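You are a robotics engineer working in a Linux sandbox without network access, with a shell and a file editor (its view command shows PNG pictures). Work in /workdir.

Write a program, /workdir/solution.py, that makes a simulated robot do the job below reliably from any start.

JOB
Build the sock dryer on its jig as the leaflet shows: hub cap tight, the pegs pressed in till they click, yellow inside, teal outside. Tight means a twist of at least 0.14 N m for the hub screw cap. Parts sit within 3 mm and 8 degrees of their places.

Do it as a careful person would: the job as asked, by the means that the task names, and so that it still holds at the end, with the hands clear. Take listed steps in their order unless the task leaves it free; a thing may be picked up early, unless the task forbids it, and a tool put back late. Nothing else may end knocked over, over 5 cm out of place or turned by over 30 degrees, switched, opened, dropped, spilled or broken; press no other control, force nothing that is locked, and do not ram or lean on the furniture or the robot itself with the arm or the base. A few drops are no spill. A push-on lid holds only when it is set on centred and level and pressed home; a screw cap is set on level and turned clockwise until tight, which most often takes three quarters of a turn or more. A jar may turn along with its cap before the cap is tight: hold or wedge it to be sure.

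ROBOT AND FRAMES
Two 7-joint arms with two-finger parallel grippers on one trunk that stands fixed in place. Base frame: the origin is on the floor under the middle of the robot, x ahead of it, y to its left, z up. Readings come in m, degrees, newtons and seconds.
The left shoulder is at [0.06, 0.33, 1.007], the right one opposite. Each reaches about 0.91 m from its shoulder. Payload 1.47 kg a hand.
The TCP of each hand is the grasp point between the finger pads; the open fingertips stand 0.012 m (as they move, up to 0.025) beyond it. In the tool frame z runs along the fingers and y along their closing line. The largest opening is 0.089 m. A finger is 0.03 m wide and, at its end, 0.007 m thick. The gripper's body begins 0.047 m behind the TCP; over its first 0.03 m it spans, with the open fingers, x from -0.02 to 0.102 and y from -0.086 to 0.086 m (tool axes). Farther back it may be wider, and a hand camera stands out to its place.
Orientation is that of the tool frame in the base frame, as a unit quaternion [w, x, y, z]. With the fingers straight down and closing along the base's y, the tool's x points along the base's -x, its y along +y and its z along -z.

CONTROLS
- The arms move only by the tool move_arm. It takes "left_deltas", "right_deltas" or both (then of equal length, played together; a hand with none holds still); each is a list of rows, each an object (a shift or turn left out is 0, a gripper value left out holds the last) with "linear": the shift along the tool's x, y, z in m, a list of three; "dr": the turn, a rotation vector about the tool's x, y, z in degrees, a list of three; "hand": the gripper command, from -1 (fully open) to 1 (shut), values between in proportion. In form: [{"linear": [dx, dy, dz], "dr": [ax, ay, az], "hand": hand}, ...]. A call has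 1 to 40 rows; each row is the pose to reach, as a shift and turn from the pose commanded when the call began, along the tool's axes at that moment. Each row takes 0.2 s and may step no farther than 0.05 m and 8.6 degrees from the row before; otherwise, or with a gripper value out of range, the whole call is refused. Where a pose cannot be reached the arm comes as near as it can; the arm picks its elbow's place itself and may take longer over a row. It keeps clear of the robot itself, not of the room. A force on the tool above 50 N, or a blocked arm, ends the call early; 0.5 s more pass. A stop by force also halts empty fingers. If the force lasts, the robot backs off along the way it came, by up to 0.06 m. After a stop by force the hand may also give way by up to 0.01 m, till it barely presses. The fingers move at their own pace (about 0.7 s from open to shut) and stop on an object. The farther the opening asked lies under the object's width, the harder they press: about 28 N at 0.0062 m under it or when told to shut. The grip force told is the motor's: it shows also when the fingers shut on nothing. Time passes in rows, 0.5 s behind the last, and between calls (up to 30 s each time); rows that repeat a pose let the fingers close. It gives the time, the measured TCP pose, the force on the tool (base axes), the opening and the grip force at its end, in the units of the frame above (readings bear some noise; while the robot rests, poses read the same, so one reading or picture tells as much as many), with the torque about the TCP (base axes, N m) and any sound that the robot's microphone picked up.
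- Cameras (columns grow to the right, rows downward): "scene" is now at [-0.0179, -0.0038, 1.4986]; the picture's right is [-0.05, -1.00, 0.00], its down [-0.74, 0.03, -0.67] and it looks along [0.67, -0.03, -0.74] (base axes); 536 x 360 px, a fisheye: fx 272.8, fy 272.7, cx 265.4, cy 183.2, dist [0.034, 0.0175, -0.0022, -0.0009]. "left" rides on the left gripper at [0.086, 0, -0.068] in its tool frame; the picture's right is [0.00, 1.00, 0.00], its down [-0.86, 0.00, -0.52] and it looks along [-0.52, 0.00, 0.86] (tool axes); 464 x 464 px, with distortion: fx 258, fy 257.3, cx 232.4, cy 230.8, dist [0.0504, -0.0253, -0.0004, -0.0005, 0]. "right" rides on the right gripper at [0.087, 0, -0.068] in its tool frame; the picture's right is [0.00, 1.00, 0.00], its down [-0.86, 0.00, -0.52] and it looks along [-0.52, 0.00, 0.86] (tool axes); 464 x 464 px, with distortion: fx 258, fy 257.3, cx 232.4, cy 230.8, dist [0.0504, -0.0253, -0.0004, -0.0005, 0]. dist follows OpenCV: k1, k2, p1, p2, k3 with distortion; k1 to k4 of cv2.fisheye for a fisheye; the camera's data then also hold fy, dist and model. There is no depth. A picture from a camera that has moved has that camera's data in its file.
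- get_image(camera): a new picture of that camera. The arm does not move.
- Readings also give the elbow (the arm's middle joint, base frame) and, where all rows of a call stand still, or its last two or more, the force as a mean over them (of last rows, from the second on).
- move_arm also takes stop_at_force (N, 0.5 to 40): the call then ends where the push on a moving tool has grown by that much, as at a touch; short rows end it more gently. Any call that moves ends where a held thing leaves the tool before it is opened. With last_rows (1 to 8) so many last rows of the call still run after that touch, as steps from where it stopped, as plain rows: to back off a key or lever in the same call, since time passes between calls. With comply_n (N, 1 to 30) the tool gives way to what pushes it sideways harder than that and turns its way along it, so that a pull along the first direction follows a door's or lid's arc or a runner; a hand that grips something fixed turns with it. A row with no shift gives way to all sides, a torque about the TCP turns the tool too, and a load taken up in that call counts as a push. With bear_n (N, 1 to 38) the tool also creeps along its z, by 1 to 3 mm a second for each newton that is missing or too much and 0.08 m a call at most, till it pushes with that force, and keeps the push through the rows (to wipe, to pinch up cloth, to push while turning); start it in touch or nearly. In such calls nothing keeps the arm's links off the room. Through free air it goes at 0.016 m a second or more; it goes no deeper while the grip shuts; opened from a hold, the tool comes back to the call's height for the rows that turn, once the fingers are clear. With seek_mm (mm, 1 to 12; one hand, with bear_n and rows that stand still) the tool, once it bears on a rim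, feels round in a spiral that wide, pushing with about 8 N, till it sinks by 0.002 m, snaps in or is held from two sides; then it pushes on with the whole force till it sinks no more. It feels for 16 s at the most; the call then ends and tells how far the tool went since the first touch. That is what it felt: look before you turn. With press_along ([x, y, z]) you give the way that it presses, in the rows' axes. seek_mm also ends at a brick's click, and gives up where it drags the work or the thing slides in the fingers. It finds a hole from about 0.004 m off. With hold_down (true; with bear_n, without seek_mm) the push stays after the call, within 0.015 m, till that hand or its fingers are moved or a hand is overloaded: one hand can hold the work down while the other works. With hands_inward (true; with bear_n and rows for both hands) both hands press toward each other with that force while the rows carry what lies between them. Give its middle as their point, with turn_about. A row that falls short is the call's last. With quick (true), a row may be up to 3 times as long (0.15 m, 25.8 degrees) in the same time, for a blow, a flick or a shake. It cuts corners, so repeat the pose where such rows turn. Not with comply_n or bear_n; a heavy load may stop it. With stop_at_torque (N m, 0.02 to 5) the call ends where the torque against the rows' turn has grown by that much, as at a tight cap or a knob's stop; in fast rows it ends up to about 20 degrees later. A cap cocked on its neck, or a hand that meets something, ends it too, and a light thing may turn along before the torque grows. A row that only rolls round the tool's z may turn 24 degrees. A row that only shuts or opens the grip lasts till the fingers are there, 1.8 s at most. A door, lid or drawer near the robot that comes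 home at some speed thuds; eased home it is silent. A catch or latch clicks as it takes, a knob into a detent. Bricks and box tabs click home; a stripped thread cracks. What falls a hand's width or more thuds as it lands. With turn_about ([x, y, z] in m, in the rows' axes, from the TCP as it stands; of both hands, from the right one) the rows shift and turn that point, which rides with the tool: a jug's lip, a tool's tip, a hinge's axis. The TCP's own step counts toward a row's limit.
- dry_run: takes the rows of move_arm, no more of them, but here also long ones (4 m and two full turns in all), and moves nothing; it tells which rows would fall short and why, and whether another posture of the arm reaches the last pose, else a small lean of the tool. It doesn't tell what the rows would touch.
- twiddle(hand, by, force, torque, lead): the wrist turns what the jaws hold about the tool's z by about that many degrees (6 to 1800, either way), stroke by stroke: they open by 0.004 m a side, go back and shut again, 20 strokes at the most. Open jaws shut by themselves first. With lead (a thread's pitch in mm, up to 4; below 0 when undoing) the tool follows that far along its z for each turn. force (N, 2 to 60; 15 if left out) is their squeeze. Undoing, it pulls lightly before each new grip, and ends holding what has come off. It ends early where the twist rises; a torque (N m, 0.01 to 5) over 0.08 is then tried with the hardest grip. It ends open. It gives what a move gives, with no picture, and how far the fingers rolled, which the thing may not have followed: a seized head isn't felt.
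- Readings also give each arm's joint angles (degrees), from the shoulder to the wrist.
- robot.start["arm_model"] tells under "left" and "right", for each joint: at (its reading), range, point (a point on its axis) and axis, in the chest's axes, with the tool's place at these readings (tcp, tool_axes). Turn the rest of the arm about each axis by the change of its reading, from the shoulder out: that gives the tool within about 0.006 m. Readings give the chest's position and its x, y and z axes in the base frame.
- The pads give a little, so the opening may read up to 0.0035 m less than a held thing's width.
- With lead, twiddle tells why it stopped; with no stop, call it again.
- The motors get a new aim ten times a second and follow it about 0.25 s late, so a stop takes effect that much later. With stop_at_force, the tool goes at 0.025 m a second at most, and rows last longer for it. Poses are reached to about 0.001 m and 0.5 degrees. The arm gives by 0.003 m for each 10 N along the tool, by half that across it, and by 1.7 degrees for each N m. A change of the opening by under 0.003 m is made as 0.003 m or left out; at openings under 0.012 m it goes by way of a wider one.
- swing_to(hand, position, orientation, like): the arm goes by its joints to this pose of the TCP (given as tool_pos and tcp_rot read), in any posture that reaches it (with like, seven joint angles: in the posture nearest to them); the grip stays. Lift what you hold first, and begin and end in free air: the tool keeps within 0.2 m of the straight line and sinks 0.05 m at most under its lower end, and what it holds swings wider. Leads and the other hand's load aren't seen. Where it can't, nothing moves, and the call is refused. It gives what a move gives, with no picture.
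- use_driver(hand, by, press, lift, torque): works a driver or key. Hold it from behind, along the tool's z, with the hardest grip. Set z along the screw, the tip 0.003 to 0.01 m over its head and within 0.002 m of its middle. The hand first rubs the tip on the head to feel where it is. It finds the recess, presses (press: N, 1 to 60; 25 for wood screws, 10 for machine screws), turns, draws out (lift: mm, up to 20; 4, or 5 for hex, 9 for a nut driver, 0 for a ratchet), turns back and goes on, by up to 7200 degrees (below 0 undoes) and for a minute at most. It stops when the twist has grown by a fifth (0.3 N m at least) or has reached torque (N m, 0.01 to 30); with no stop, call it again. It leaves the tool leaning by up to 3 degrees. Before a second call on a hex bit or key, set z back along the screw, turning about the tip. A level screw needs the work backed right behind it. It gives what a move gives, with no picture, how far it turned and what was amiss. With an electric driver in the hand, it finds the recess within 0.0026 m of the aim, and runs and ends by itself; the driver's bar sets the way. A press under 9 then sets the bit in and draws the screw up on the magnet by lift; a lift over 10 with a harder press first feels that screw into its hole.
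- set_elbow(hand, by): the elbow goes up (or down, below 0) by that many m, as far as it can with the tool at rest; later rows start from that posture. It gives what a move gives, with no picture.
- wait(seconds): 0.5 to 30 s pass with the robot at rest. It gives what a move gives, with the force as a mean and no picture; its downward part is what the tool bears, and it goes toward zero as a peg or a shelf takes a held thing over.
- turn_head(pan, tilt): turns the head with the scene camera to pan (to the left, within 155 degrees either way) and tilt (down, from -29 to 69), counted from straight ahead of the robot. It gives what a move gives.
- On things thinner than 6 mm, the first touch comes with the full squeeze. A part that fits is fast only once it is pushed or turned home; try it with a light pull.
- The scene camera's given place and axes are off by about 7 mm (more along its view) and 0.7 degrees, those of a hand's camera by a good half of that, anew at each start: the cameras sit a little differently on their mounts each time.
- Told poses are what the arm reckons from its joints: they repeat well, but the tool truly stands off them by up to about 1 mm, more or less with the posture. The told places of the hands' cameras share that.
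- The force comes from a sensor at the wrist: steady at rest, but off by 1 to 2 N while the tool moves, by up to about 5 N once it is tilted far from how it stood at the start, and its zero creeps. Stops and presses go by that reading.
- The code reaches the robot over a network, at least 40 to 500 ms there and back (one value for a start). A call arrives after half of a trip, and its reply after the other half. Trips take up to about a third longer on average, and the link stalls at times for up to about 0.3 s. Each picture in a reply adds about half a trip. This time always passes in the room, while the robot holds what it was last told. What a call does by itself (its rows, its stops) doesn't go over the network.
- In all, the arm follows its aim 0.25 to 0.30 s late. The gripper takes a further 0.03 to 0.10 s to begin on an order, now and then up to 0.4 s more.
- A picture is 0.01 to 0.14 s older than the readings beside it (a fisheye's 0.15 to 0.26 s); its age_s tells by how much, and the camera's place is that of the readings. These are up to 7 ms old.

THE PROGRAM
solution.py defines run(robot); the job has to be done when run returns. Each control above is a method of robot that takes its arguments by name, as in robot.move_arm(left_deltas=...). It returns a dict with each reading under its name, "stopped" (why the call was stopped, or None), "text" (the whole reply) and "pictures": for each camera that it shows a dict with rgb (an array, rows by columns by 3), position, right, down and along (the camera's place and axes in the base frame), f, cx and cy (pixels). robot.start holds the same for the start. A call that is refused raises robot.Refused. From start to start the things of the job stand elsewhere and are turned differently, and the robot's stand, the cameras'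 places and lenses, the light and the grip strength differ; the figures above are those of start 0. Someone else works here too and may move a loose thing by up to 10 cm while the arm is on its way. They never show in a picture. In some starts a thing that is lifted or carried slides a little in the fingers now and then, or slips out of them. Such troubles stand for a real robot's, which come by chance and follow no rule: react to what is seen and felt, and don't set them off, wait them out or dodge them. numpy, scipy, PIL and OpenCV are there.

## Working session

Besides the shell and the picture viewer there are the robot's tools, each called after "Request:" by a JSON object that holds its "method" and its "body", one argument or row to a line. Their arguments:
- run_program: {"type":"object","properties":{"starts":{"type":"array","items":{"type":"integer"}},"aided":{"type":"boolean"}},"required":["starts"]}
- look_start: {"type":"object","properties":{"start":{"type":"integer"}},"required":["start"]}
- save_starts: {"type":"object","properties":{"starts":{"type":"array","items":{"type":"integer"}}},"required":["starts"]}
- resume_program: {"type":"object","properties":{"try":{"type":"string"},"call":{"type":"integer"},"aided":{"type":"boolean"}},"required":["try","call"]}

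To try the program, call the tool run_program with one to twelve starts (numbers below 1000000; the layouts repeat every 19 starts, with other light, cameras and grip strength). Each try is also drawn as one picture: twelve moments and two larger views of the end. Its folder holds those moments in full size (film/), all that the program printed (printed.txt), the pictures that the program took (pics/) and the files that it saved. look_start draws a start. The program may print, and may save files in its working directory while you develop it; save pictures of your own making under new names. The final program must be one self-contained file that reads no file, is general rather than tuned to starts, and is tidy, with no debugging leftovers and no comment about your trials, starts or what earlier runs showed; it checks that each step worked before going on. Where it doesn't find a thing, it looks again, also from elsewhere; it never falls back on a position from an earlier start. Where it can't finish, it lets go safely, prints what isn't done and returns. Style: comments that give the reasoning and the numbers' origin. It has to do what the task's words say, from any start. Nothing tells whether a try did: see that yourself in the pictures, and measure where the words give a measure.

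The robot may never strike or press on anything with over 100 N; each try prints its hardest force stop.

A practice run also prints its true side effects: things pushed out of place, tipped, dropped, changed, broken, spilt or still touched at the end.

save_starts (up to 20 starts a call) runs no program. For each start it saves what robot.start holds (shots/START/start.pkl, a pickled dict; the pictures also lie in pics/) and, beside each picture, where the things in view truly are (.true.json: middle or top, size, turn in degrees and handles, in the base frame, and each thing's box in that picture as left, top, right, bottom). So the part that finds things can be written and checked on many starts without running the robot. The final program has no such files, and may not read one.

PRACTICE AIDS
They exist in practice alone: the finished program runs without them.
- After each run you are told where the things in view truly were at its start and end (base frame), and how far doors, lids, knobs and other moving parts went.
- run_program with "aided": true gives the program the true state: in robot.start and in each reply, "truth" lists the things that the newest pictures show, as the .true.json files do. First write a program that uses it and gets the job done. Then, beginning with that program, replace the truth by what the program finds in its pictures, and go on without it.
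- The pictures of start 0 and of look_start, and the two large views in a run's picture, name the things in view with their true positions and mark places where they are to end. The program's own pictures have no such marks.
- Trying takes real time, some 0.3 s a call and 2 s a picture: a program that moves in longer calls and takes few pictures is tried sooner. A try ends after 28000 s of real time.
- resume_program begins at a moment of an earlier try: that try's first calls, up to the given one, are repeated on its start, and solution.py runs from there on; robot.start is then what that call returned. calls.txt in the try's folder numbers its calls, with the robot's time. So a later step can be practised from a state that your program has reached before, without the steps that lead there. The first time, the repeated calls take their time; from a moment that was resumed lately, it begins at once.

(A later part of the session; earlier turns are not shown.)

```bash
        ways = [(lean - sweep / 2, hand, lean, sweep) for hand in self.workers for lean in range(0, 46, 3)
                for sweep in (54, 39, 24) if all(hand.effort(at(hand, cap, angle, lean), CAP.opening, [(CAP, 0)]) < np.inf
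                                                 for angle in (-sweep, 0, sweep))]
        if not ways:
            raise Trouble('no hand can turn the cap')
        _, hand, lean, sweep = min(ways, key=lambda way: way[0])
        self.use(hand).grip(CAP.opening)
        turned = 0
        while turned < 6 * 360:  # it takes about three turns
            hand.travel(hand.vantage(at(hand, cap, 0, lean), cap + CAP_EDGES[:, :3]))
            match = fit_pose([hand.look()], 'teal', CAP_EDGES, level(cap), (2, 2, 3, 0, 0, 0), (6, 4, 2, 1.5))
            if match.score < 0.6:
                raise Trouble('the cap is not on its post')
            cap, angle = match.value.p, 0
            hand.travel(hand.raised(at(hand, cap, 0, lean), 30 * MM))
            hand.settle(at(hand, cap, 0, lean) + 16 * MM * UP)
            hand.move(at(hand, cap, 0, lean), careful=True)
            for _ in range(360 // (2 * sweep)):
                hand.play([at(hand, cap, step, lean) for step in np.linspace(angle, sweep, 17)[1:]])
                hand.grip(0)
                if abs(hand.opening - CAP.width) > 2.5 * MM:
                    raise Trouble('the fingers missed the cap')
                rest = hand.reading('ft_torque')[2]
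                stopped = hand.play([at(hand, cap, step, lean) for step in np.arange(sweep - 3, -sweep - 1, -3)],
                                    stop_at_torque=0.12)
                angle = wrap(hand.pose.yaw - hand.azimuth(cap)) if stopped else -sweep
                for _ in range(12 if stopped else 0):
                    angle -= 1.5
                    hand.play([at(hand, cap, angle, lean)])
                    self.tight = hand.reading('ft_torque')[2] - rest > 0.19
                    if self.tight:
                        hand.play([hand.pose])
                        break
                turned += sweep - angle
                hand.grip(CAP.opening)
                if self.tight:
                    break
            hand.move(hand.raised(hand.aim, 30 * MM))
            if self.tight:
                return self.room.put((CAP, 0), *CAP.solids(self.hub))
        raise Trouble('the cap does not get tight')

    # ------------------------------------------------------------------------------ the whole

    def recover(self):
        for hand in self.workers:
            if hand.part is not None and hand.opening < 5 * MM:
                hand.part = None
            if hand.part is not None:
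                raise Trouble('still holding')
            hand.aim = hand.pose
            if hand.gap(hand.pose, hand.opening) < 20 * MM:
                hand.move(hand.raised(hand.pose, 40 * MM))
        self.survey()

    def persist(self, step, done):
        """Repeats a step until it is done, with a fresh look after each trouble."""
        troubles = 0
        for _ in range(40):
            if done():
                return
            try:
                step()
            except Trouble as trouble:
                troubles += 1
                if troubles > 3:
                    raise
                print(f'Looking again, as {trouble}.')
                self.recover()
        raise Trouble('it makes no headway')

    def build(self):
        self.set_up()
        self.survey()
        for kind in (ARM, CAP, YELLOW, TEAL):
            self.persist(lambda: self.fit_one(kind), lambda: not self.open[kind])
            if kind is CAP:
                self.persist(self.tighten, lambda: self.tight)


RAKE_OPENING = {ARM: 50 * MM, CAP: 16 * MM}


def on_socket(arm, kind):
    """The pose of a peg that is home in its socket of an arm."""
    return arm * Pose([SOCKETS[kind is TEAL], 0, SOCKET_TOP + PEG_LENGTH - STUD_LENGTH])


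def run(robot):
    job = Job(robot)
    try:
        job.build()
    except Trouble as trouble:
        print(f'Giving up, as {trouble}.')
        return
    for hand in job.hands:
        job.park(hand)
EOF
cat > dev/trace.py <<'EOF'


# ======== development trace (not part of the final program)
import pickle, time, traceback
np.set_printoptions(precision=1, suppress=True, linewidth=200)
_LOG = []; _T = open('trace.txt', 'w'); _JOB = []; _N = [0]
def _t(*a): print('#%d' % _N[0], *a, file=_T, flush=True)
def _P(p): return '%s/%.1f' % (p.p * 1000, p.yaw)
_call, _picture = Link.call, Link.picture
def call(self, control, **kw):
    _N[0] += 1
    r = _call(self, control, **kw)
    side = kw.get('hand') or ('left' if 'left_deltas' in kw else 'right')
    extra = [l[:110] for l in r['text'].split('\n') if not l.startswith(('left_', 'right_', 'chest', 'head', 'time', 'left joints', 'right joints', 'stops so'))]
    opts = {k: v for k, v in kw.items() if k.startswith(('stop', 'bear', 'seek'))}
    rows = kw.get(side + '_deltas', [])
    _t('    ', control[:5], side[0], len(rows), opts or '', np.array(r[side + '_tool_pos']) * 1000, 'F', np.array(r[side + '_contact_force']), 'Tz', r[side + '_ft_torque'][2], 'w', r[side + '_opening'], extra or '')
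    return r
def picture(self, camera):
    _N[0] += 1
    p = _picture(self, camera)
    h = [h for h in getattr(_JOB[0], 'hands', []) if h.side == camera] if _JOB else []
    info = dict(self.readings, pictures=None, side=camera, arm_model=None)
    if h: info.update(mount=(h[0].mount.p, h[0].mount.R), white=h[0].white, held=h[0].part and (h[0].part.kind.name, h[0].held.p, h[0].held.R), hub=_JOB[0].hub and (_JOB[0].hub.p, _JOB[0].hub.R))
    with open('log.pks', 'ab') as f: pickle.dump((str(_N[0]), p, info), f)
    _t('  picture', camera)
    return p
Link.call, Link.picture = call, picture
def _wrap(cls, name, before=None, after=None):
    f = getattr(cls, name)
    def g(*a, **k):
        if before: _t(name, before(*a, **k))
        try: r = f(*a, **k)
        except Trouble as e:
            _t(name, 'TROUBLE', e); raise
        if after: _t(name, '->', after(r, *a, **k))
        return r
    setattr(cls, name, g)
def _lean(p): return round(float(np.degrees(np.arctan2(p.R[2, 0], -p.R[2, 2]))))
_wrap(Bench, 'calibrate', after=lambda r, s, h: (h.side, r is not None, h.mount.p * 1000, np.round(rotvec(h.mount.R) * 10), _P(s.hub)))
_wrap(Bench, 'survey', after=lambda r, s: ' '.join('%s%s' % (p.kind.name[0], _P(p.pose) if p.kind in (ARM, CAP) else '') for p in s.parts))
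_wrap(Job, 'plan', after=lambda r, s, k: r and (k.name, r.hand.side, _P(r.part.pose), 'slot %.0f' % wrap(s.hub.yaw + 60 * r.slot), 'yaw %.0f' % (r.part.pose * r.held.inverse).yaw, 'lean', _lean(r.part.pose * r.held.inverse), r.turn))
_wrap(Job, 'measure', after=lambda r, s, h, p, pose: (r, _P(p.pose)))
_wrap(Job, 'hub_shift', after=lambda r, *a: r * 1000)
_wrap(Job, 'lower', after=lambda r, s, h, p, *a: '%.1f goal %s' % (r * 1000, _P(p)))
_wrap(Job, 'fit_seated_arm', after=lambda r, s, v, slot: _P(s.seat(ARM, slot).inverse * r))
_wrap(Hand, 'press', after=lambda r, h, p: (r, 'dz %.1f' % ((h.pose.p - p.p)[2] * 1000), h.force))
for _n in ('rake', 'drag'): _wrap(Job, _n, after=lambda r, s, p, e: (r, _P(p.pose), _P(e)))
_wrap(Job, 'fit_one'); _wrap(Job, 'tighten', after=lambda *a: '')
_hold = Job.check_hold
def check_hold(s, h, v):
    b = h.held; _hold(s, h, v); d = b.inverse * h.held; _t('hold', d.p * 1000, rotvec(d.R))
Job.check_hold = check_hold
_fit = fit
def fit(views, colour, model, spread, reaches, start=0):
    m = _fit(views, colour, model, spread, reaches, start)
    if not any(f.name in ('spot_parts', 'calibrate') for f in traceback.extract_stack()): _t('  fit', m.value, '%.2f %.2f' % (m.score, m.seen))
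    return m
_init = Job.__init__
def init(s, robot): _JOB[:] = [s]; _init(s, robot)
Job.__init__ = init
EOF
cat > dev/build.sh <<'EOF'
#!/bin/sh
# build.sh [dev files...] : concatenates the sources (and any development files) into solution.py
cd /workdir
python3 - "$@" <<'PY'
import sys
parts=[open('src/%s.py'%n).read().strip('\n') for n in ('p1_geometry','p3_vision','p2_hand','p4_job')]
open('solution.py','w').write('\n\n\n'.join(parts)+'\n'+''.join(open(f).read() for f in sys.argv[1:]))
PY
python3 -m py_compile solution.py && rm -rf __pycache__
EOF
chmod +x dev/build.sh; dev/build.sh dev/trace.py; python3 -m pyflakes solution.py 2>&1 | head; wc -l solution.py
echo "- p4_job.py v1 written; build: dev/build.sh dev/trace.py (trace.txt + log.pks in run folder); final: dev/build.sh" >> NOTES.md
```

```text
python3.13: No module named pyflakes
1606 solution.py
```

Request:
{"method": "run_program", "body": {
  "starts": [0]
}}

```text
start 0: the program ran to its end; ended at 546 s after 272 calls; force stops 0; side effects: none; picture: runs/015_start0/film.png
truly, at the start (base frame, m): sock dryer arm middle [0.555, 0.327, 0.739], turned 78.0 degrees; sock dryer arm middle [0.614, 0.26, 0.739], turned 85.0 degrees; sock dryer arm middle [0.663, 0.357, 0.739], turned 92.0 degrees; sock dryer arm middle [0.729, 0.306, 0.739], turned 90.0 degrees; sock dryer arm middle [0.775, 0.288, 0.739], turned 86.0 degrees; sock dryer arm middle [0.831, 0.285, 0.739], turned 77.0 degrees; yellow sock peg middle [0.604, -0.228, 0.767], turned 0.0 degrees; teal sock peg middle [0.712, -0.228, 0.767], turned 0.0 degrees; yellow sock peg middle [0.604, -0.27, 0.767], turned 0.0 degrees; teal sock peg middle [0.712, -0.27, 0.767], turned 0.0 degrees; yellow sock peg middle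 [0.604, -0.312, 0.767], turned 0.0 degrees; teal sock peg middle [0.712, -0.312, 0.767], turned 0.0 degrees; yellow sock peg middle [0.658, -0.228, 0.767], turned 0.0 degrees; teal sock peg middle [0.766, -0.228, 0.767], turned 0.0 degrees; yellow sock peg middle [0.658, -0.27, 0.767], turned 0.0 degrees; teal sock peg middle [0.766, -0.27, 0.767], turned 0.0 degrees
truly, at the end (base frame, m): sock dryer arm middle [0.71, -0.061, 0.817], turned -91.0 degrees; sock dryer arm middle [0.71, 0.118, 0.817], turned 90.0 degrees; sock dryer arm middle [0.787, 0.075, 0.817], turned 33.0 degrees; sock dryer arm middle [0.634, 0.075, 0.817], turned 148.0 degrees; sock dryer arm middle [0.699, 0.195, 0.738], turned -179.0 degrees; sock dryer arm middle [0.79, -0.015, 0.817], turned -28.0 degrees; yellow sock peg middle [0.604, -0.228, 0.767], turned 0.0 degrees; yellow sock peg middle [0.604, -0.27, 0.767], turned 0.0 degrees; teal sock peg middle [0.712, -0.27, 0.767], turned 0.0 degrees; yellow sock peg middle [0.604, -0.312, 0.767], turned 0.0 degrees; teal sock peg middle [0.712, -0.312, 0.767], turned 0.0 degrees; yellow sock peg middle [0.658, -0.228, 0.767], turned 0.0 degrees; yellow sock peg middle [0.658, -0.27, 0.767], turned 0.0 degrees; yellow sock peg middle [0.658, -0.312, 0.767], turned 0.0 degrees; teal sock peg middle [0.766, -0.312, 0.767], turned 0.0 degrees; hub screw cap middle [0.887, -0.147, 0.739], turned -63.0 degrees
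Looking again, as the left hand was stopped in a swing.
Looking again, as the arm does not lie in its slot.
Looking again, as no arm is in sight.
Giving up, as no arm is in sight.
```

```bash
cd /workdir; ls runs src dev
```

```text
dev:
base.py
build.sh
c1.py
c2.py
crop.py
dbg.py
e1.py
e10.py
e11.py
e12.py
e2.py
e3.py
e4.py
e5.py
e6.py
e7.py
e8.py
e9.py
geo.py
kin.py
lib.py
m1.py
m2.py
m3.py
m4.py
m5.py
m6.py
m7.py
reach.py
show.py
t1.py
t2.py
t3.py
t4.py
t5.py
t6.py
t7.py
t8.py
t9.py
trace.py
vis.py

runs:
002_start0
003_start0
004_start0
005_start0
006_start0
007_start0
008_start0
009_start0
010_start0
011_start0
012_start21
012_start24
012_start25
012_start28
012_start33
012_start36
013_start0
014_start0
015_start0

src:
p1_geometry.py
p2_hand.py
p3_vision.py
p4_job.py
```

```bash
cd /workdir; cat src/p1_geometry.py src/p2_hand.py
```

```text
"""Builds the sock dryer on its jig in the leaflet's order: arms, cap, yellow pegs, teal pegs.

The head camera only finds the jig.  Both hand cameras are then calibrated on the hub, and every
part is measured by fitting its known edges to a close picture.  Every move is checked against a
hull of the gripper and a model of what stands on the table.  Lengths are in m, angles in degrees.
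"""
import collections
import copy
import functools
import itertools

import cv2
import numpy as np
from scipy.optimize import least_squares
from scipy.spatial.transform import Rotation

MM = 0.001
UP = np.array([0.0, 0.0, 1.0])

# The product and its jig, measured in close pictures of the hand cameras.
# Heights count from the top of the hub's wedges, which the cameras see best.
TABLE, BOARD = -95.6 * MM, -17.6 * MM
BOARD_RADIUS, HUB_RADIUS, PIN_RADIUS = 168 * MM, 35.5 * MM, 25 * MM
POST_HEIGHT = 10.5 * MM
# An arm's frame: origin on its underside below the root hole, x towards the tip.
ARM_ROOT, ARM_MIDDLE, ARM_TIP, ARM_HEIGHT = -8.8 * MM, 64.7 * MM, 138.2 * MM, 17.6 * MM
SOCKETS, SOCKET_TOP, SOCKET_RADIUS = (67 * MM, 129.8 * MM), 15.05 * MM, 8.4 * MM
# The cap's frame: origin in the middle of its underside.
FLANGE_RADIUS, FLANGE_TOP, KNOB_RADIUS, CAP_HEIGHT = 29.3 * MM, 2 * MM, 16 * MM, 18 * MM
# A peg's frame: origin in the middle of its top, x along its 16 mm profile.
PEG_LENGTH, STUD_LENGTH, PEG_IN_RACK = 65 * MM, 10 * MM, 70 * MM
BAR_WIDTH = 12 * MM  # of arms and pegs alike


class Trouble(Exception):
    """A step went wrong; the caller may look again and retry it."""


# ---------------------------------------------------------------------------------- geometry

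def rot(vector):
    """Rotation matrix of a rotation vector in degrees."""
    return cv2.Rodrigues(np.radians(np.asarray(vector, float)))[0]


def rotvec(R):
    return Rotation.from_matrix(R).as_rotvec(degrees=True)


def wrap(angle, period=360):
    return (angle + period / 2) % period - period / 2


def heading(angle):
    return np.array([np.cos(np.radians(angle)), np.sin(np.radians(angle)), 0.0])


def bearing(vector):
    return float(np.degrees(np.arctan2(vector[1], vector[0])))


def length(vector):
    return float(np.linalg.norm(vector))


class Pose:
    """A frame: position p, and axes as the columns of R."""

    def __init__(self, p=(0, 0, 0), R=np.eye(3)):
        self.p, self.R = np.array(p, float), R

    def __mul__(self, other):
        return Pose(self.p + self.R @ other.p, self.R @ other.R)

    def __add__(self, shift):
        return Pose(self.p + shift, self.R)

    def __call__(self, points):
        return self.p + np.asarray(points, float) @ self.R.T

    @property
    def inverse(self):
        return Pose(-self.R.T @ self.p, self.R.T)

    @property
    def yaw(self):
        return bearing(self.R[:, 0])

    def towards(self, other, share):
        return Pose(self.p + share * (other.p - self.p), self.R @ rot(share * rotvec(self.R.T @ other.R)))


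def level(p, yaw=0.0):
    return Pose(p, rot(yaw * UP))


def tool(yaw, lean=0.0, roll=0.0):
    """Fingers down, the camera's side towards yaw; with lean the fingers point that way too."""
    return rot([0, 0, yaw]) @ rot([roll, 0, 0]) @ rot([0, -lean, 0]) @ np.diag([1.0, -1.0, -1.0])


def between(a, b, step, turn):
    """Evenly spaced poses after a up to b."""
    count = int(np.ceil(max(length(b.p - a.p) / step, length(rotvec(a.R.T @ b.R)) / turn, 1)))
    return [a.towards(b, (i + 1) / count) for i in range(count)]


# ---------------------------------------------------------------------------------- clearance

FULL_OPENING = 88.7 * MM


def fingertip(opening):
    """How far the tips stand beyond the TCP: 12 mm when open, more as their 54.7 mm links swing in."""
    return np.sqrt(54.7 ** 2 - (35 - (FULL_OPENING - opening) / MM / 2) ** 2) * MM - 30 * MM


def prism(front, back, slack):
    """Points (x, y, z, radius) on a solid between two rectangles (z, x0, x1, y0, y1), all in mm."""
    front, back = np.array(front, float), np.array(back, float)
    points = []
    for share in np.linspace(0, 1, int(length(back - front) / 14) + 2):
        z, x0, x1, y0, y1 = front + share * (back - front)
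        xs, ys = np.linspace(x0, x1, int((x1 - x0) / 8) + 2), np.linspace(y0, y1, int((y1 - y0) / 8) + 2)
        points += [(x, y, z, slack) for x in xs for y in ys if share == 0 or x in (x0, x1) or y in (y0, y1)]
    return np.array(points) * MM


def finger_parts(opening):
    """Both fingers in the tool frame as convex solids, from side pictures taken with the other hand.

    The pads are placed to a millimetre and get no slack."""
    tip, inner = fingertip(opening) / MM, opening / MM / 2
    knee_y, knee_z = (np.interp(opening / MM, (12, 30, 89), end) for end in ((57, 65, 86), (-45, -47, -62)))
    finger = [prism((tip, -15, 15, inner, inner + 7), (tip - 15, -15, 15, inner, inner + 7), 0),
              prism((tip - 16, -15, 15, inner, inner + 12), (tip - 42, -15, 15, inner, inner + 14), 1),
              prism((tip - 42, -13, 13, inner + 7, inner + 14), (knee_z, -10, 10, knee_y - 7, knee_y), 2)]
    return finger + [part * [1, -1, 1, 1] for part in finger]


@functools.cache
def gripper_hull(opening):
    """The whole gripper's skin in the tool frame, with 3 to 4 mm of slack behind the fingers."""
    return np.vstack(finger_parts(opening) + [
        prism((-47, -25, 25, -52, 52), (-150, -38, 38, -47, 47), 3),    # body
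        prism((-76, -62, -35, -18, 18), (-113, -62, -35, -18, 18), 3),  # box behind it
        prism((-60, 95, 102, -15, 15), (-76, 76, 112, -15, 15), 3),     # camera
        prism((-76, 76, 112, -15, 15), (-120, 38, 50, -15, 15), 3),     # its bracket
        prism((-150, -36, 36, -50, 50), (-190, -36, 36, -50, 50), 4),   # flange
        np.array([[0, 0, -215, 48], [0, 0, -255, 48]]) * MM])           # wrist


def pinch(point, yaw, lean, width):
    """The tool's pose that takes a thing of this width with the fingers' lowest corner level with point.

    The upright line through point passes the TCP, so that pushes along it twist nothing; at a strong
    lean it would miss the pads, and then passes just beside that corner instead."""
    angle = np.radians(abs(lean))
    depth = fingertip(width) * np.cos(angle) + 15 * MM * np.sin(angle)
    ahead = fingertip(width) * np.sin(angle) - 15 * MM * np.cos(angle)
    return Pose(point + depth * UP - np.sign(lean) * max(0, ahead) * heading(yaw), tool(yaw, lean))


def balls(pose, points):
    """Points (x, y, z, radius) of a frame, in the frame's parent."""
    return np.c_[pose(points[:, :3]), points[:, 3]]


class Room:
    """What stands on the table: by name, upright solids (x0, y0, x1, y1, radius, top) round a line."""

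    def __init__(self, table):
        self.table, self.solids = table, {}

    def put(self, name, *solids):
        self.solids[name] = np.array([[*a[:2], *b[:2], radius, top] for a, b, radius, top in solids]).reshape(-1, 6)

    def forget(self, name):
        self.solids.pop(name, None)

    def gap(self, points, skip=()):
        """Smallest distance of the points (x, y, z, radius) from anything, counted up to 40 mm."""
        far = 40 * MM
        gap = far if 'table' in skip else min(far, (points[:, 2] - points[:, 3]).min() - self.table)
        solids = np.vstack([np.zeros((0, 6))] + [s for name, s in self.solids.items() if name not in skip])
        low = (points[:, :3] - points[:, 3:]).min(0) - far
        high = (points[:, :2] + points[:, 3:]).max(0) + far
        solids = solids[(np.maximum(solids[:, :2], solids[:, 2:4]) + solids[:, 4:5] > low[:2]).all(1)
                        & (np.minimum(solids[:, :2], solids[:, 2:4]) - solids[:, 4:5] < high).all(1)
                        & (solids[:, 5] > low[2])]
        if not len(solids):
            return gap
        points = points[points[:, 2] - points[:, 3] < solids[:, 5].max() + far]
        dx, dy = points[:, :1] - solids[:, 0], points[:, 1:2] - solids[:, 1]
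        ux, uy = (solids[:, 2:4] - solids[:, :2]).T
        along = np.clip((dx * ux + dy * uy) / (ux * ux + uy * uy + 1e-12), 0, 1)
        beside = np.hypot(dx - along * ux, dy - along * uy) - solids[:, 4]
        above = points[:, 2:3] - solids[:, 5]
        distance = np.where((beside > 0) & (above > 0), np.hypot(beside, above), np.maximum(beside, above))
        return min(gap, (distance - points[:, 3:]).min())


# ---------------------------------------------------------------------------------- the robot

# From the arm model: the wrist's last bend lies 247 mm behind the TCP and 76 mm off the tool's axis,
# and at most 649 mm from the shoulder.  The last 4 mm are left unused, as the arm gets inexact there.
WRIST_BACK, WRIST_ASIDE, STRETCH = 247 * MM, 76 * MM, 645 * MM
NO_LOAD = np.zeros((0, 4))


class Link:
    """The robot and its newest readings, shared by both hands."""

    def __init__(self, robot):
        self.robot, self.readings = robot, robot.start

    def call(self, control, **arguments):
        try:
            self.readings = getattr(self.robot, control)(**arguments)
        except self.robot.Refused as refusal:
            raise Trouble(f'{control} was refused: {refusal}')
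        return self.readings

    def heard(self, *sounds):
        lines = [line for line in self.readings['text'].splitlines() if line.startswith('heard')]
        return any(sound in line for line in lines for sound in sounds)

    def picture(self, camera):
        return self.robot.get_image(camera=camera)['pictures'][camera]


class Hand:
    """One arm: its kinematics, its clearance in the room, and its moves."""

    def __init__(self, link, side, room):
        self.link, self.side, self.room = link, side, room
        start = link.robot.start
        model = start['arm_model'][side]
        chest = Pose(start['chest position'], np.array(start['chest axes']).T)
        self.zero, self.limits = np.array(model['at']), np.array(model['range'], float)
        self.points, self.axes = chest(model['point']), np.array(model['axis']) @ chest.R.T
        self.axes /= np.linalg.norm(self.axes, axis=1)[:, None]
        self.end = chest * Pose(model['tcp'], np.array(model['tool_axes']).T)
        self.shoulder = self.points[0]
        self.aim = self.pose  # the pose last commanded; under a push it differs from the measured one
        self.part, self.held = None, None  # the part in the fingers, and its pose in the tool frame
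        self.view = View(link.picture(side))
        self.camera = self.pose.inverse * self.view.told
        self.mount, self.white = Pose(), 255

    def reading(self, name):
        return np.array(self.link.readings[f'{self.side}_{name}'], float)

    @property
    def pose(self):
        return Pose(self.reading('tool_pos'), Rotation.from_quat(np.roll(self.reading('tcp_rot'), -1)).as_matrix())

    @property
    def opening(self):
        return float(self.reading('opening'))

    @property
    def force(self):
        return self.reading('contact_force')

    @property
    def load(self):
        return NO_LOAD if self.part is None else balls(self.held, self.part.kind.skin)

    def azimuth(self, point):
        return bearing(point - self.shoulder)

    # ------------------------------------------------------------------------------ kinematics

    def forward(self, joints):
        """The tool's pose, and each joint's centre and axis."""
        p, R, points, axes = np.zeros(3), np.eye(3), [], []
        for point, axis, angle in zip(self.points, self.axes, joints - self.zero):
            points.append(p + R @ point)
            axes.append(R @ axis)
            R = R @ rot(axis * angle)
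            p = points[-1] - R @ point
        return Pose(p, R) * self.end, np.array(points), np.array(axes)

    def wrist(self, pose):
        """Where the wrist's last bend lies when it is turned towards the shoulder."""
        back = pose.p - WRIST_BACK * pose.R[:, 2]
        aside = self.shoulder - back
        aside -= (aside @ pose.R[:, 2]) * pose.R[:, 2]
        return back + WRIST_ASIDE * aside / max(length(aside), 1e-6)

    def stretch(self, pose):
        return length(self.wrist(pose) - self.shoulder)

    def solve(self, pose, joints, swivel=0.0):
        """Joint angles for a pose by damped least squares, the third joint near swivel; or None."""
        joints = np.array(joints, float)
        for _ in range(60):
            reached, points, axes = self.forward(joints)
            miss = np.r_[pose.p - reached.p, 0.2 * np.radians(rotvec(pose.R @ reached.R.T)),
                         0.005 * np.radians(swivel - joints[2])]
            J = np.r_[np.cross(axes, reached.p - points).T, 0.2 * axes.T, 0.005 * np.eye(7)[2:3]]
            step = np.degrees(np.linalg.solve(J.T @ J + 2e-5 * np.eye(7), J.T @ miss))
            # 8 degrees are kept from each joint's end for the short straight moves that follow.
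            moved = np.clip(joints + step * min(1, 20 / np.abs(step).max()),
                            self.limits[:, 0] + 8, self.limits[:, 1] - 8)
            done, joints = np.abs(moved - joints).max() < 0.05, moved
            if done:
                break
        return joints if length(miss[:6]) < 1.5 * MM else None

    def posture(self, pose):
        """A posture with the elbow up and the wrist little twisted, or None."""
        if self.stretch(pose) > STRETCH + 1e-4:
            return None
        spin = np.sign(self.axes[0, 2])
        azimuth = self.azimuth(self.wrist(pose))
        turn = -spin * wrap(pose.yaw - azimuth)
        best, best_cost = None, np.inf
        for twist, bend in ((0, 40), (0, -40), (70, 40), (-70, 40)):
            joints = self.solve(pose, [spin * azimuth, 30, 0, 100, twist, bend, wrap(turn - twist)])
            if joints is not None and self.room.gap(self.links(joints)) > 3 * MM:
                cost = 2 * abs(joints[2]) + abs(joints[4]) + 0.3 * abs(joints[6])
                if cost < best_cost:
                    best, best_cost = joints, cost
                if abs(joints[2]) < 10 and abs(joints[4]) < 70:
                    break
        return best

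    # ------------------------------------------------------------------------------ clearance

    def links(self, joints):
        """Balls that cover the forearm and the wrist; the radii are from pictures of the arm."""
        _, points, axes = self.forward(joints)
        elbow, wrist = points[3], points[5]
        return np.array([[*(wrist + side * axes[5]), 45 * MM] for side in (-45 * MM, 0, 45 * MM)]
                        + [[*(wrist + share * (elbow - wrist)), 55 * MM] for share in np.linspace(0.25, 1, 6)])

    def gap(self, pose, opening, skip=(), load=NO_LOAD):
        """Clearance of the gripper and its load at a pose."""
        return self.room.gap(balls(pose, np.vstack([gripper_hull(round(opening, 3)), load])), skip)

    def fits(self, poses, opening, skip=(), load=NO_LOAD, gap=1 * MM):
        return (all(self.stretch(pose) <= STRETCH + 1e-4 for pose in poses)
                and all(self.gap(pose, opening, skip, load) >= gap for pose in poses))

    def raised(self, pose, by):
        """The pose lifted, and drawn towards the shoulder as far as the reach demands."""
        pose = pose + by * UP
        for _ in range(100):
            if self.stretch(pose) <= STRETCH:
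                break
            pose = pose + -2 * MM * heading(self.azimuth(self.wrist(pose)))
        return pose

    def effort(self, pose, opening, skip=()):
        """How awkward it is to work at a pose and to rise from it; infinite where it cannot be done."""
        way = [pose + height * MM * UP for height in (0, 14, 28)]
        stretch = max(self.stretch(step) for step in way)
        if stretch > STRETCH - 2 * MM:  # the work may prove to be that much farther
            return np.inf
        gap = min(self.gap(step, opening, skip) for step in way)
        if gap < 1 * MM:
            return np.inf
        tilt = np.degrees(np.arccos(np.clip(-pose.R[2, 2], -1, 1)))
        return (tilt / 30 + abs(wrap(pose.yaw - self.azimuth(pose.p))) / 200
                + max(0, 1 - gap / (6 * MM)) * 2 + max(0, 1 - (STRETCH - stretch) / (15 * MM)) * 2)

    # ------------------------------------------------------------------------------ the camera

    def look(self):
        self.view = View(self.link.picture(self.side), self.mount, self.white)
        return self.past_gripper(self.view)

    def past_gripper(self, view):
        body = prism((-47, -25, 25, -52, 52), (-55, -27, 27, -52, 52), 0)
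        pose = view.told * self.camera.inverse
        return view.hiding([pose(part[:, :3]) for part in finger_parts(self.opening) + [body]])

    def past_load(self, view):
        return view.hiding([(view.told * self.camera.inverse)(self.load[:, :3])] if self.part else [])

    def viewpoint(self, target, distance, yaw, lean):
        """A pose from which the camera looks straight at the target, leaning more if need be; or None."""
        for more in range(0, 65 - lean, 5):
            camera = Pose(R=tool(yaw, lean + more)) * self.camera
            pose = Pose(target - camera([0, 0, distance]), tool(yaw, lean + more))
            if self.fits([pose], FULL_OPENING, gap=20 * MM) and self.posture(pose) is not None:
                return pose

    def vantage(self, pose, points):
        """The pose just above and beside the given one from which most of the points are in sight.

        The arm's errors change little over so short a way, so what is measured there holds at the pose."""
        view = self.past_load(self.past_gripper(self.view))
        options = []
        for up, back, aside in itertools.product((45, 60, 80, 110), (0, 25, 50, 75), (0, 25, -25, 50, -50)):
            option = self.raised(pose + level([0, 0, 0], pose.yaw)([-back, aside, 0]) * MM, up * MM)
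            pixels = view.lens((option * self.camera * self.mount).inverse(points))
            seen = sample(view.clear, pixels[None], cv2.INTER_NEAREST).mean()
            options.append((length(option.p - pose.p) / 0.2 - seen, option))
        for _, option in sorted(options, key=lambda pair: pair[0]):
            if self.fits([option], self.opening, load=self.load, gap=10 * MM) and self.posture(option) is not None:
                return option
        raise Trouble(f'the {self.side} hand has no place to look from')

    # ------------------------------------------------------------------------------ moves

    def play(self, poses, opening=None, **options):
        """Runs through the poses, one a row; tells whether the call was stopped."""
        here = self.aim.inverse
        rows = [{'linear': (here * pose).p.tolist(), 'dr': rotvec((here * pose).R).tolist()} for pose in poses]
        if opening is not None:
            for row in rows:
                row['hand'] = float(np.clip(1 - 2 * opening / FULL_OPENING, -1, 1))
        reply = self.link.call('move_arm', **{self.side + '_deltas': rows}, **options)
        # The robot takes the measured pose as its new aim after a stop, a shortfall or a search.
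        reset = reply['stopped'] or 'out of reach' in reply['text'] or 'bear_n' in options
        self.aim = self.pose if reset else poses[-1]
        return bool(reply['stopped'])

    def grip(self, opening):
        self.play([self.aim] * 2, opening)

    def line(self, pose, step=25 * MM, opening=None, **options):
        """A straight move, in calls of 40 rows at the most; tells whether it was stopped."""
        for _ in range(8):
            poses = between(self.aim, pose, step, 7)
            if self.play(poses[:40], opening, **options):
                return True
            if len(poses) <= 40:
                break
        return False

    def move(self, pose, careful=False, opening=None):
        """A straight move through free air.  Near things it goes slowly and stops at a touch."""
        touch = {'stop_at_force': 6} if careful else {}
        for _ in range(2):  # after a push the aim may be off at first
            if self.line(pose, (5 if careful else 25) * MM, opening, **touch):
                raise Trouble(f'the {self.side} hand was stopped on its way')
            if length(self.pose.p - pose.p) < 2 * MM:
                return
            self.aim = self.pose
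        if length(self.pose.p - pose.p) > 4 * MM:
            raise Trouble(f'the {self.side} hand fell short')

    def settle(self, pose):
        """Comes down onto a pose to about 0.3 mm.

        The motors' aim ignores steps under half a millimetre, so the last sideways corrections
        ride on downward steps."""
        for height in (8 * MM, 4 * MM, 0):
            self.move(pose + height * UP, careful=True)
            if height == 4 * MM:
                self.aim = self.pose  # so that the last step also takes out what steady error is left

    def touch(self, pose, beyond):
        """Comes down towards a pose until something is felt; tells how far above the pose that was."""
        self.line(pose + -beyond * UP, 2 * MM, stop_at_force=4)
        return self.pose.p[2] - pose.p[2]

    def seek(self):
        """Feels round for the hole that the part in the fingers has just missed."""
        self.play([self.aim] * 3, bear_n=8, seek_mm=3, press_along=(self.aim.R.T @ -UP).tolist())

    def press(self, pose):
        """Pushes straight down to a pose until a snap is heard; tells whether it was.

        A steady push grows by only 1 N for each millimetre of aim, and it bends the arm aside and tilts
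        the tool.  So each step also takes out most of what the tool has strayed from its line."""
        rest = self.force[2]
        for _ in range(24):
            here = self.pose
            back = Pose(0.7 * (pose.p - here.p) * [1, 1, 0], rot(0.7 * rotvec(pose.R @ here.R.T)))
            stopped = self.play([Pose(self.aim.p + back.p - 3 * MM * UP, back.R @ self.aim.R)])
            if self.link.heard('snap', 'click'):
                return True
            # Push fits take up to about 35 N; the robot itself stops at 50.
            if stopped or self.force[2] - rest > 41 or self.pose.p[2] < pose.p[2] - 12 * MM:
                break
        return False

    def swing_is_clear(self, start, end, gap):
        count = int(np.abs(end - start).max() / 2.5) + 2
        for share in np.linspace(0, 1, count):
            joints = start + share * (end - start)
            if (self.gap(self.forward(joints)[0], self.opening, load=self.load) < gap
                    or self.room.gap(self.links(joints)) < gap):
                return False
        return True

    def travel(self, goal):
        """Goes to a pose in free air, no higher than need be, so that a part would not fall far.

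        Long straight moves let the elbow sink towards the table; so the arm swings by its joints to
        a chosen posture above the goal and comes down from there."""
        here, now = self.pose, self.reading('joint angles')
        gap = 16 * MM  # the arm model is good to 6 mm, and a swing is fast
        if (length(goal.p - here.p) < 0.1 and length(rotvec(here.R.T @ goal.R)) < 12
                and self.fits(between(here, goal, 10 * MM, 4), self.opening, load=self.load, gap=8 * MM)):
            return self.move(goal)
        final = self.posture(goal)
        if final is None:
            raise Trouble(f'the {self.side} hand cannot reach its goal')
        lifts = np.array([0, 20, 40, 65, 90, 120, 160, 210]) * MM
        starts = [(lift, self.raised(here, lift)) for lift in lifts]
        starts = [(lift, pose, self.solve(pose, now, now[2]) if lift else now) for lift, pose in starts]
        ends = [(lift, self.raised(goal, lift)) for lift in lifts]
        ends = [(lift, pose, self.solve(pose, final, final[2])) for lift, pose in ends]
        starts, ends = ([(lift, pose, joints) for lift, pose, joints in options if joints is not None
                         and self.gap(pose, self.opening, load=self.load) >= gap] for options in (starts, ends))
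        for (up, start, first), (down, end, last) in sorted(itertools.product(starts, ends),
                                                            key=lambda pair: pair[0][0] + pair[1][0]):
            if self.swing_is_clear(first, last, gap):
                if up:
                    self.move(start)
                self.swing(end, last)
                if down:
                    self.move(goal, careful=self.gap(goal, self.opening, load=self.load) < gap)
                return
        raise Trouble(f'the {self.side} hand has no clear way to its goal')

    def swing(self, pose, joints):
        quaternion = np.roll(Rotation.from_matrix(pose.R).as_quat(), 1)
        reply = self.link.call('swing_to', hand=self.side, position=pose.p.tolist(), orientation=quaternion.tolist(),
                               like=joints.tolist())
        self.aim = self.pose
        if reply['stopped']:
            raise Trouble(f'the {self.side} hand was stopped in a swing')
```

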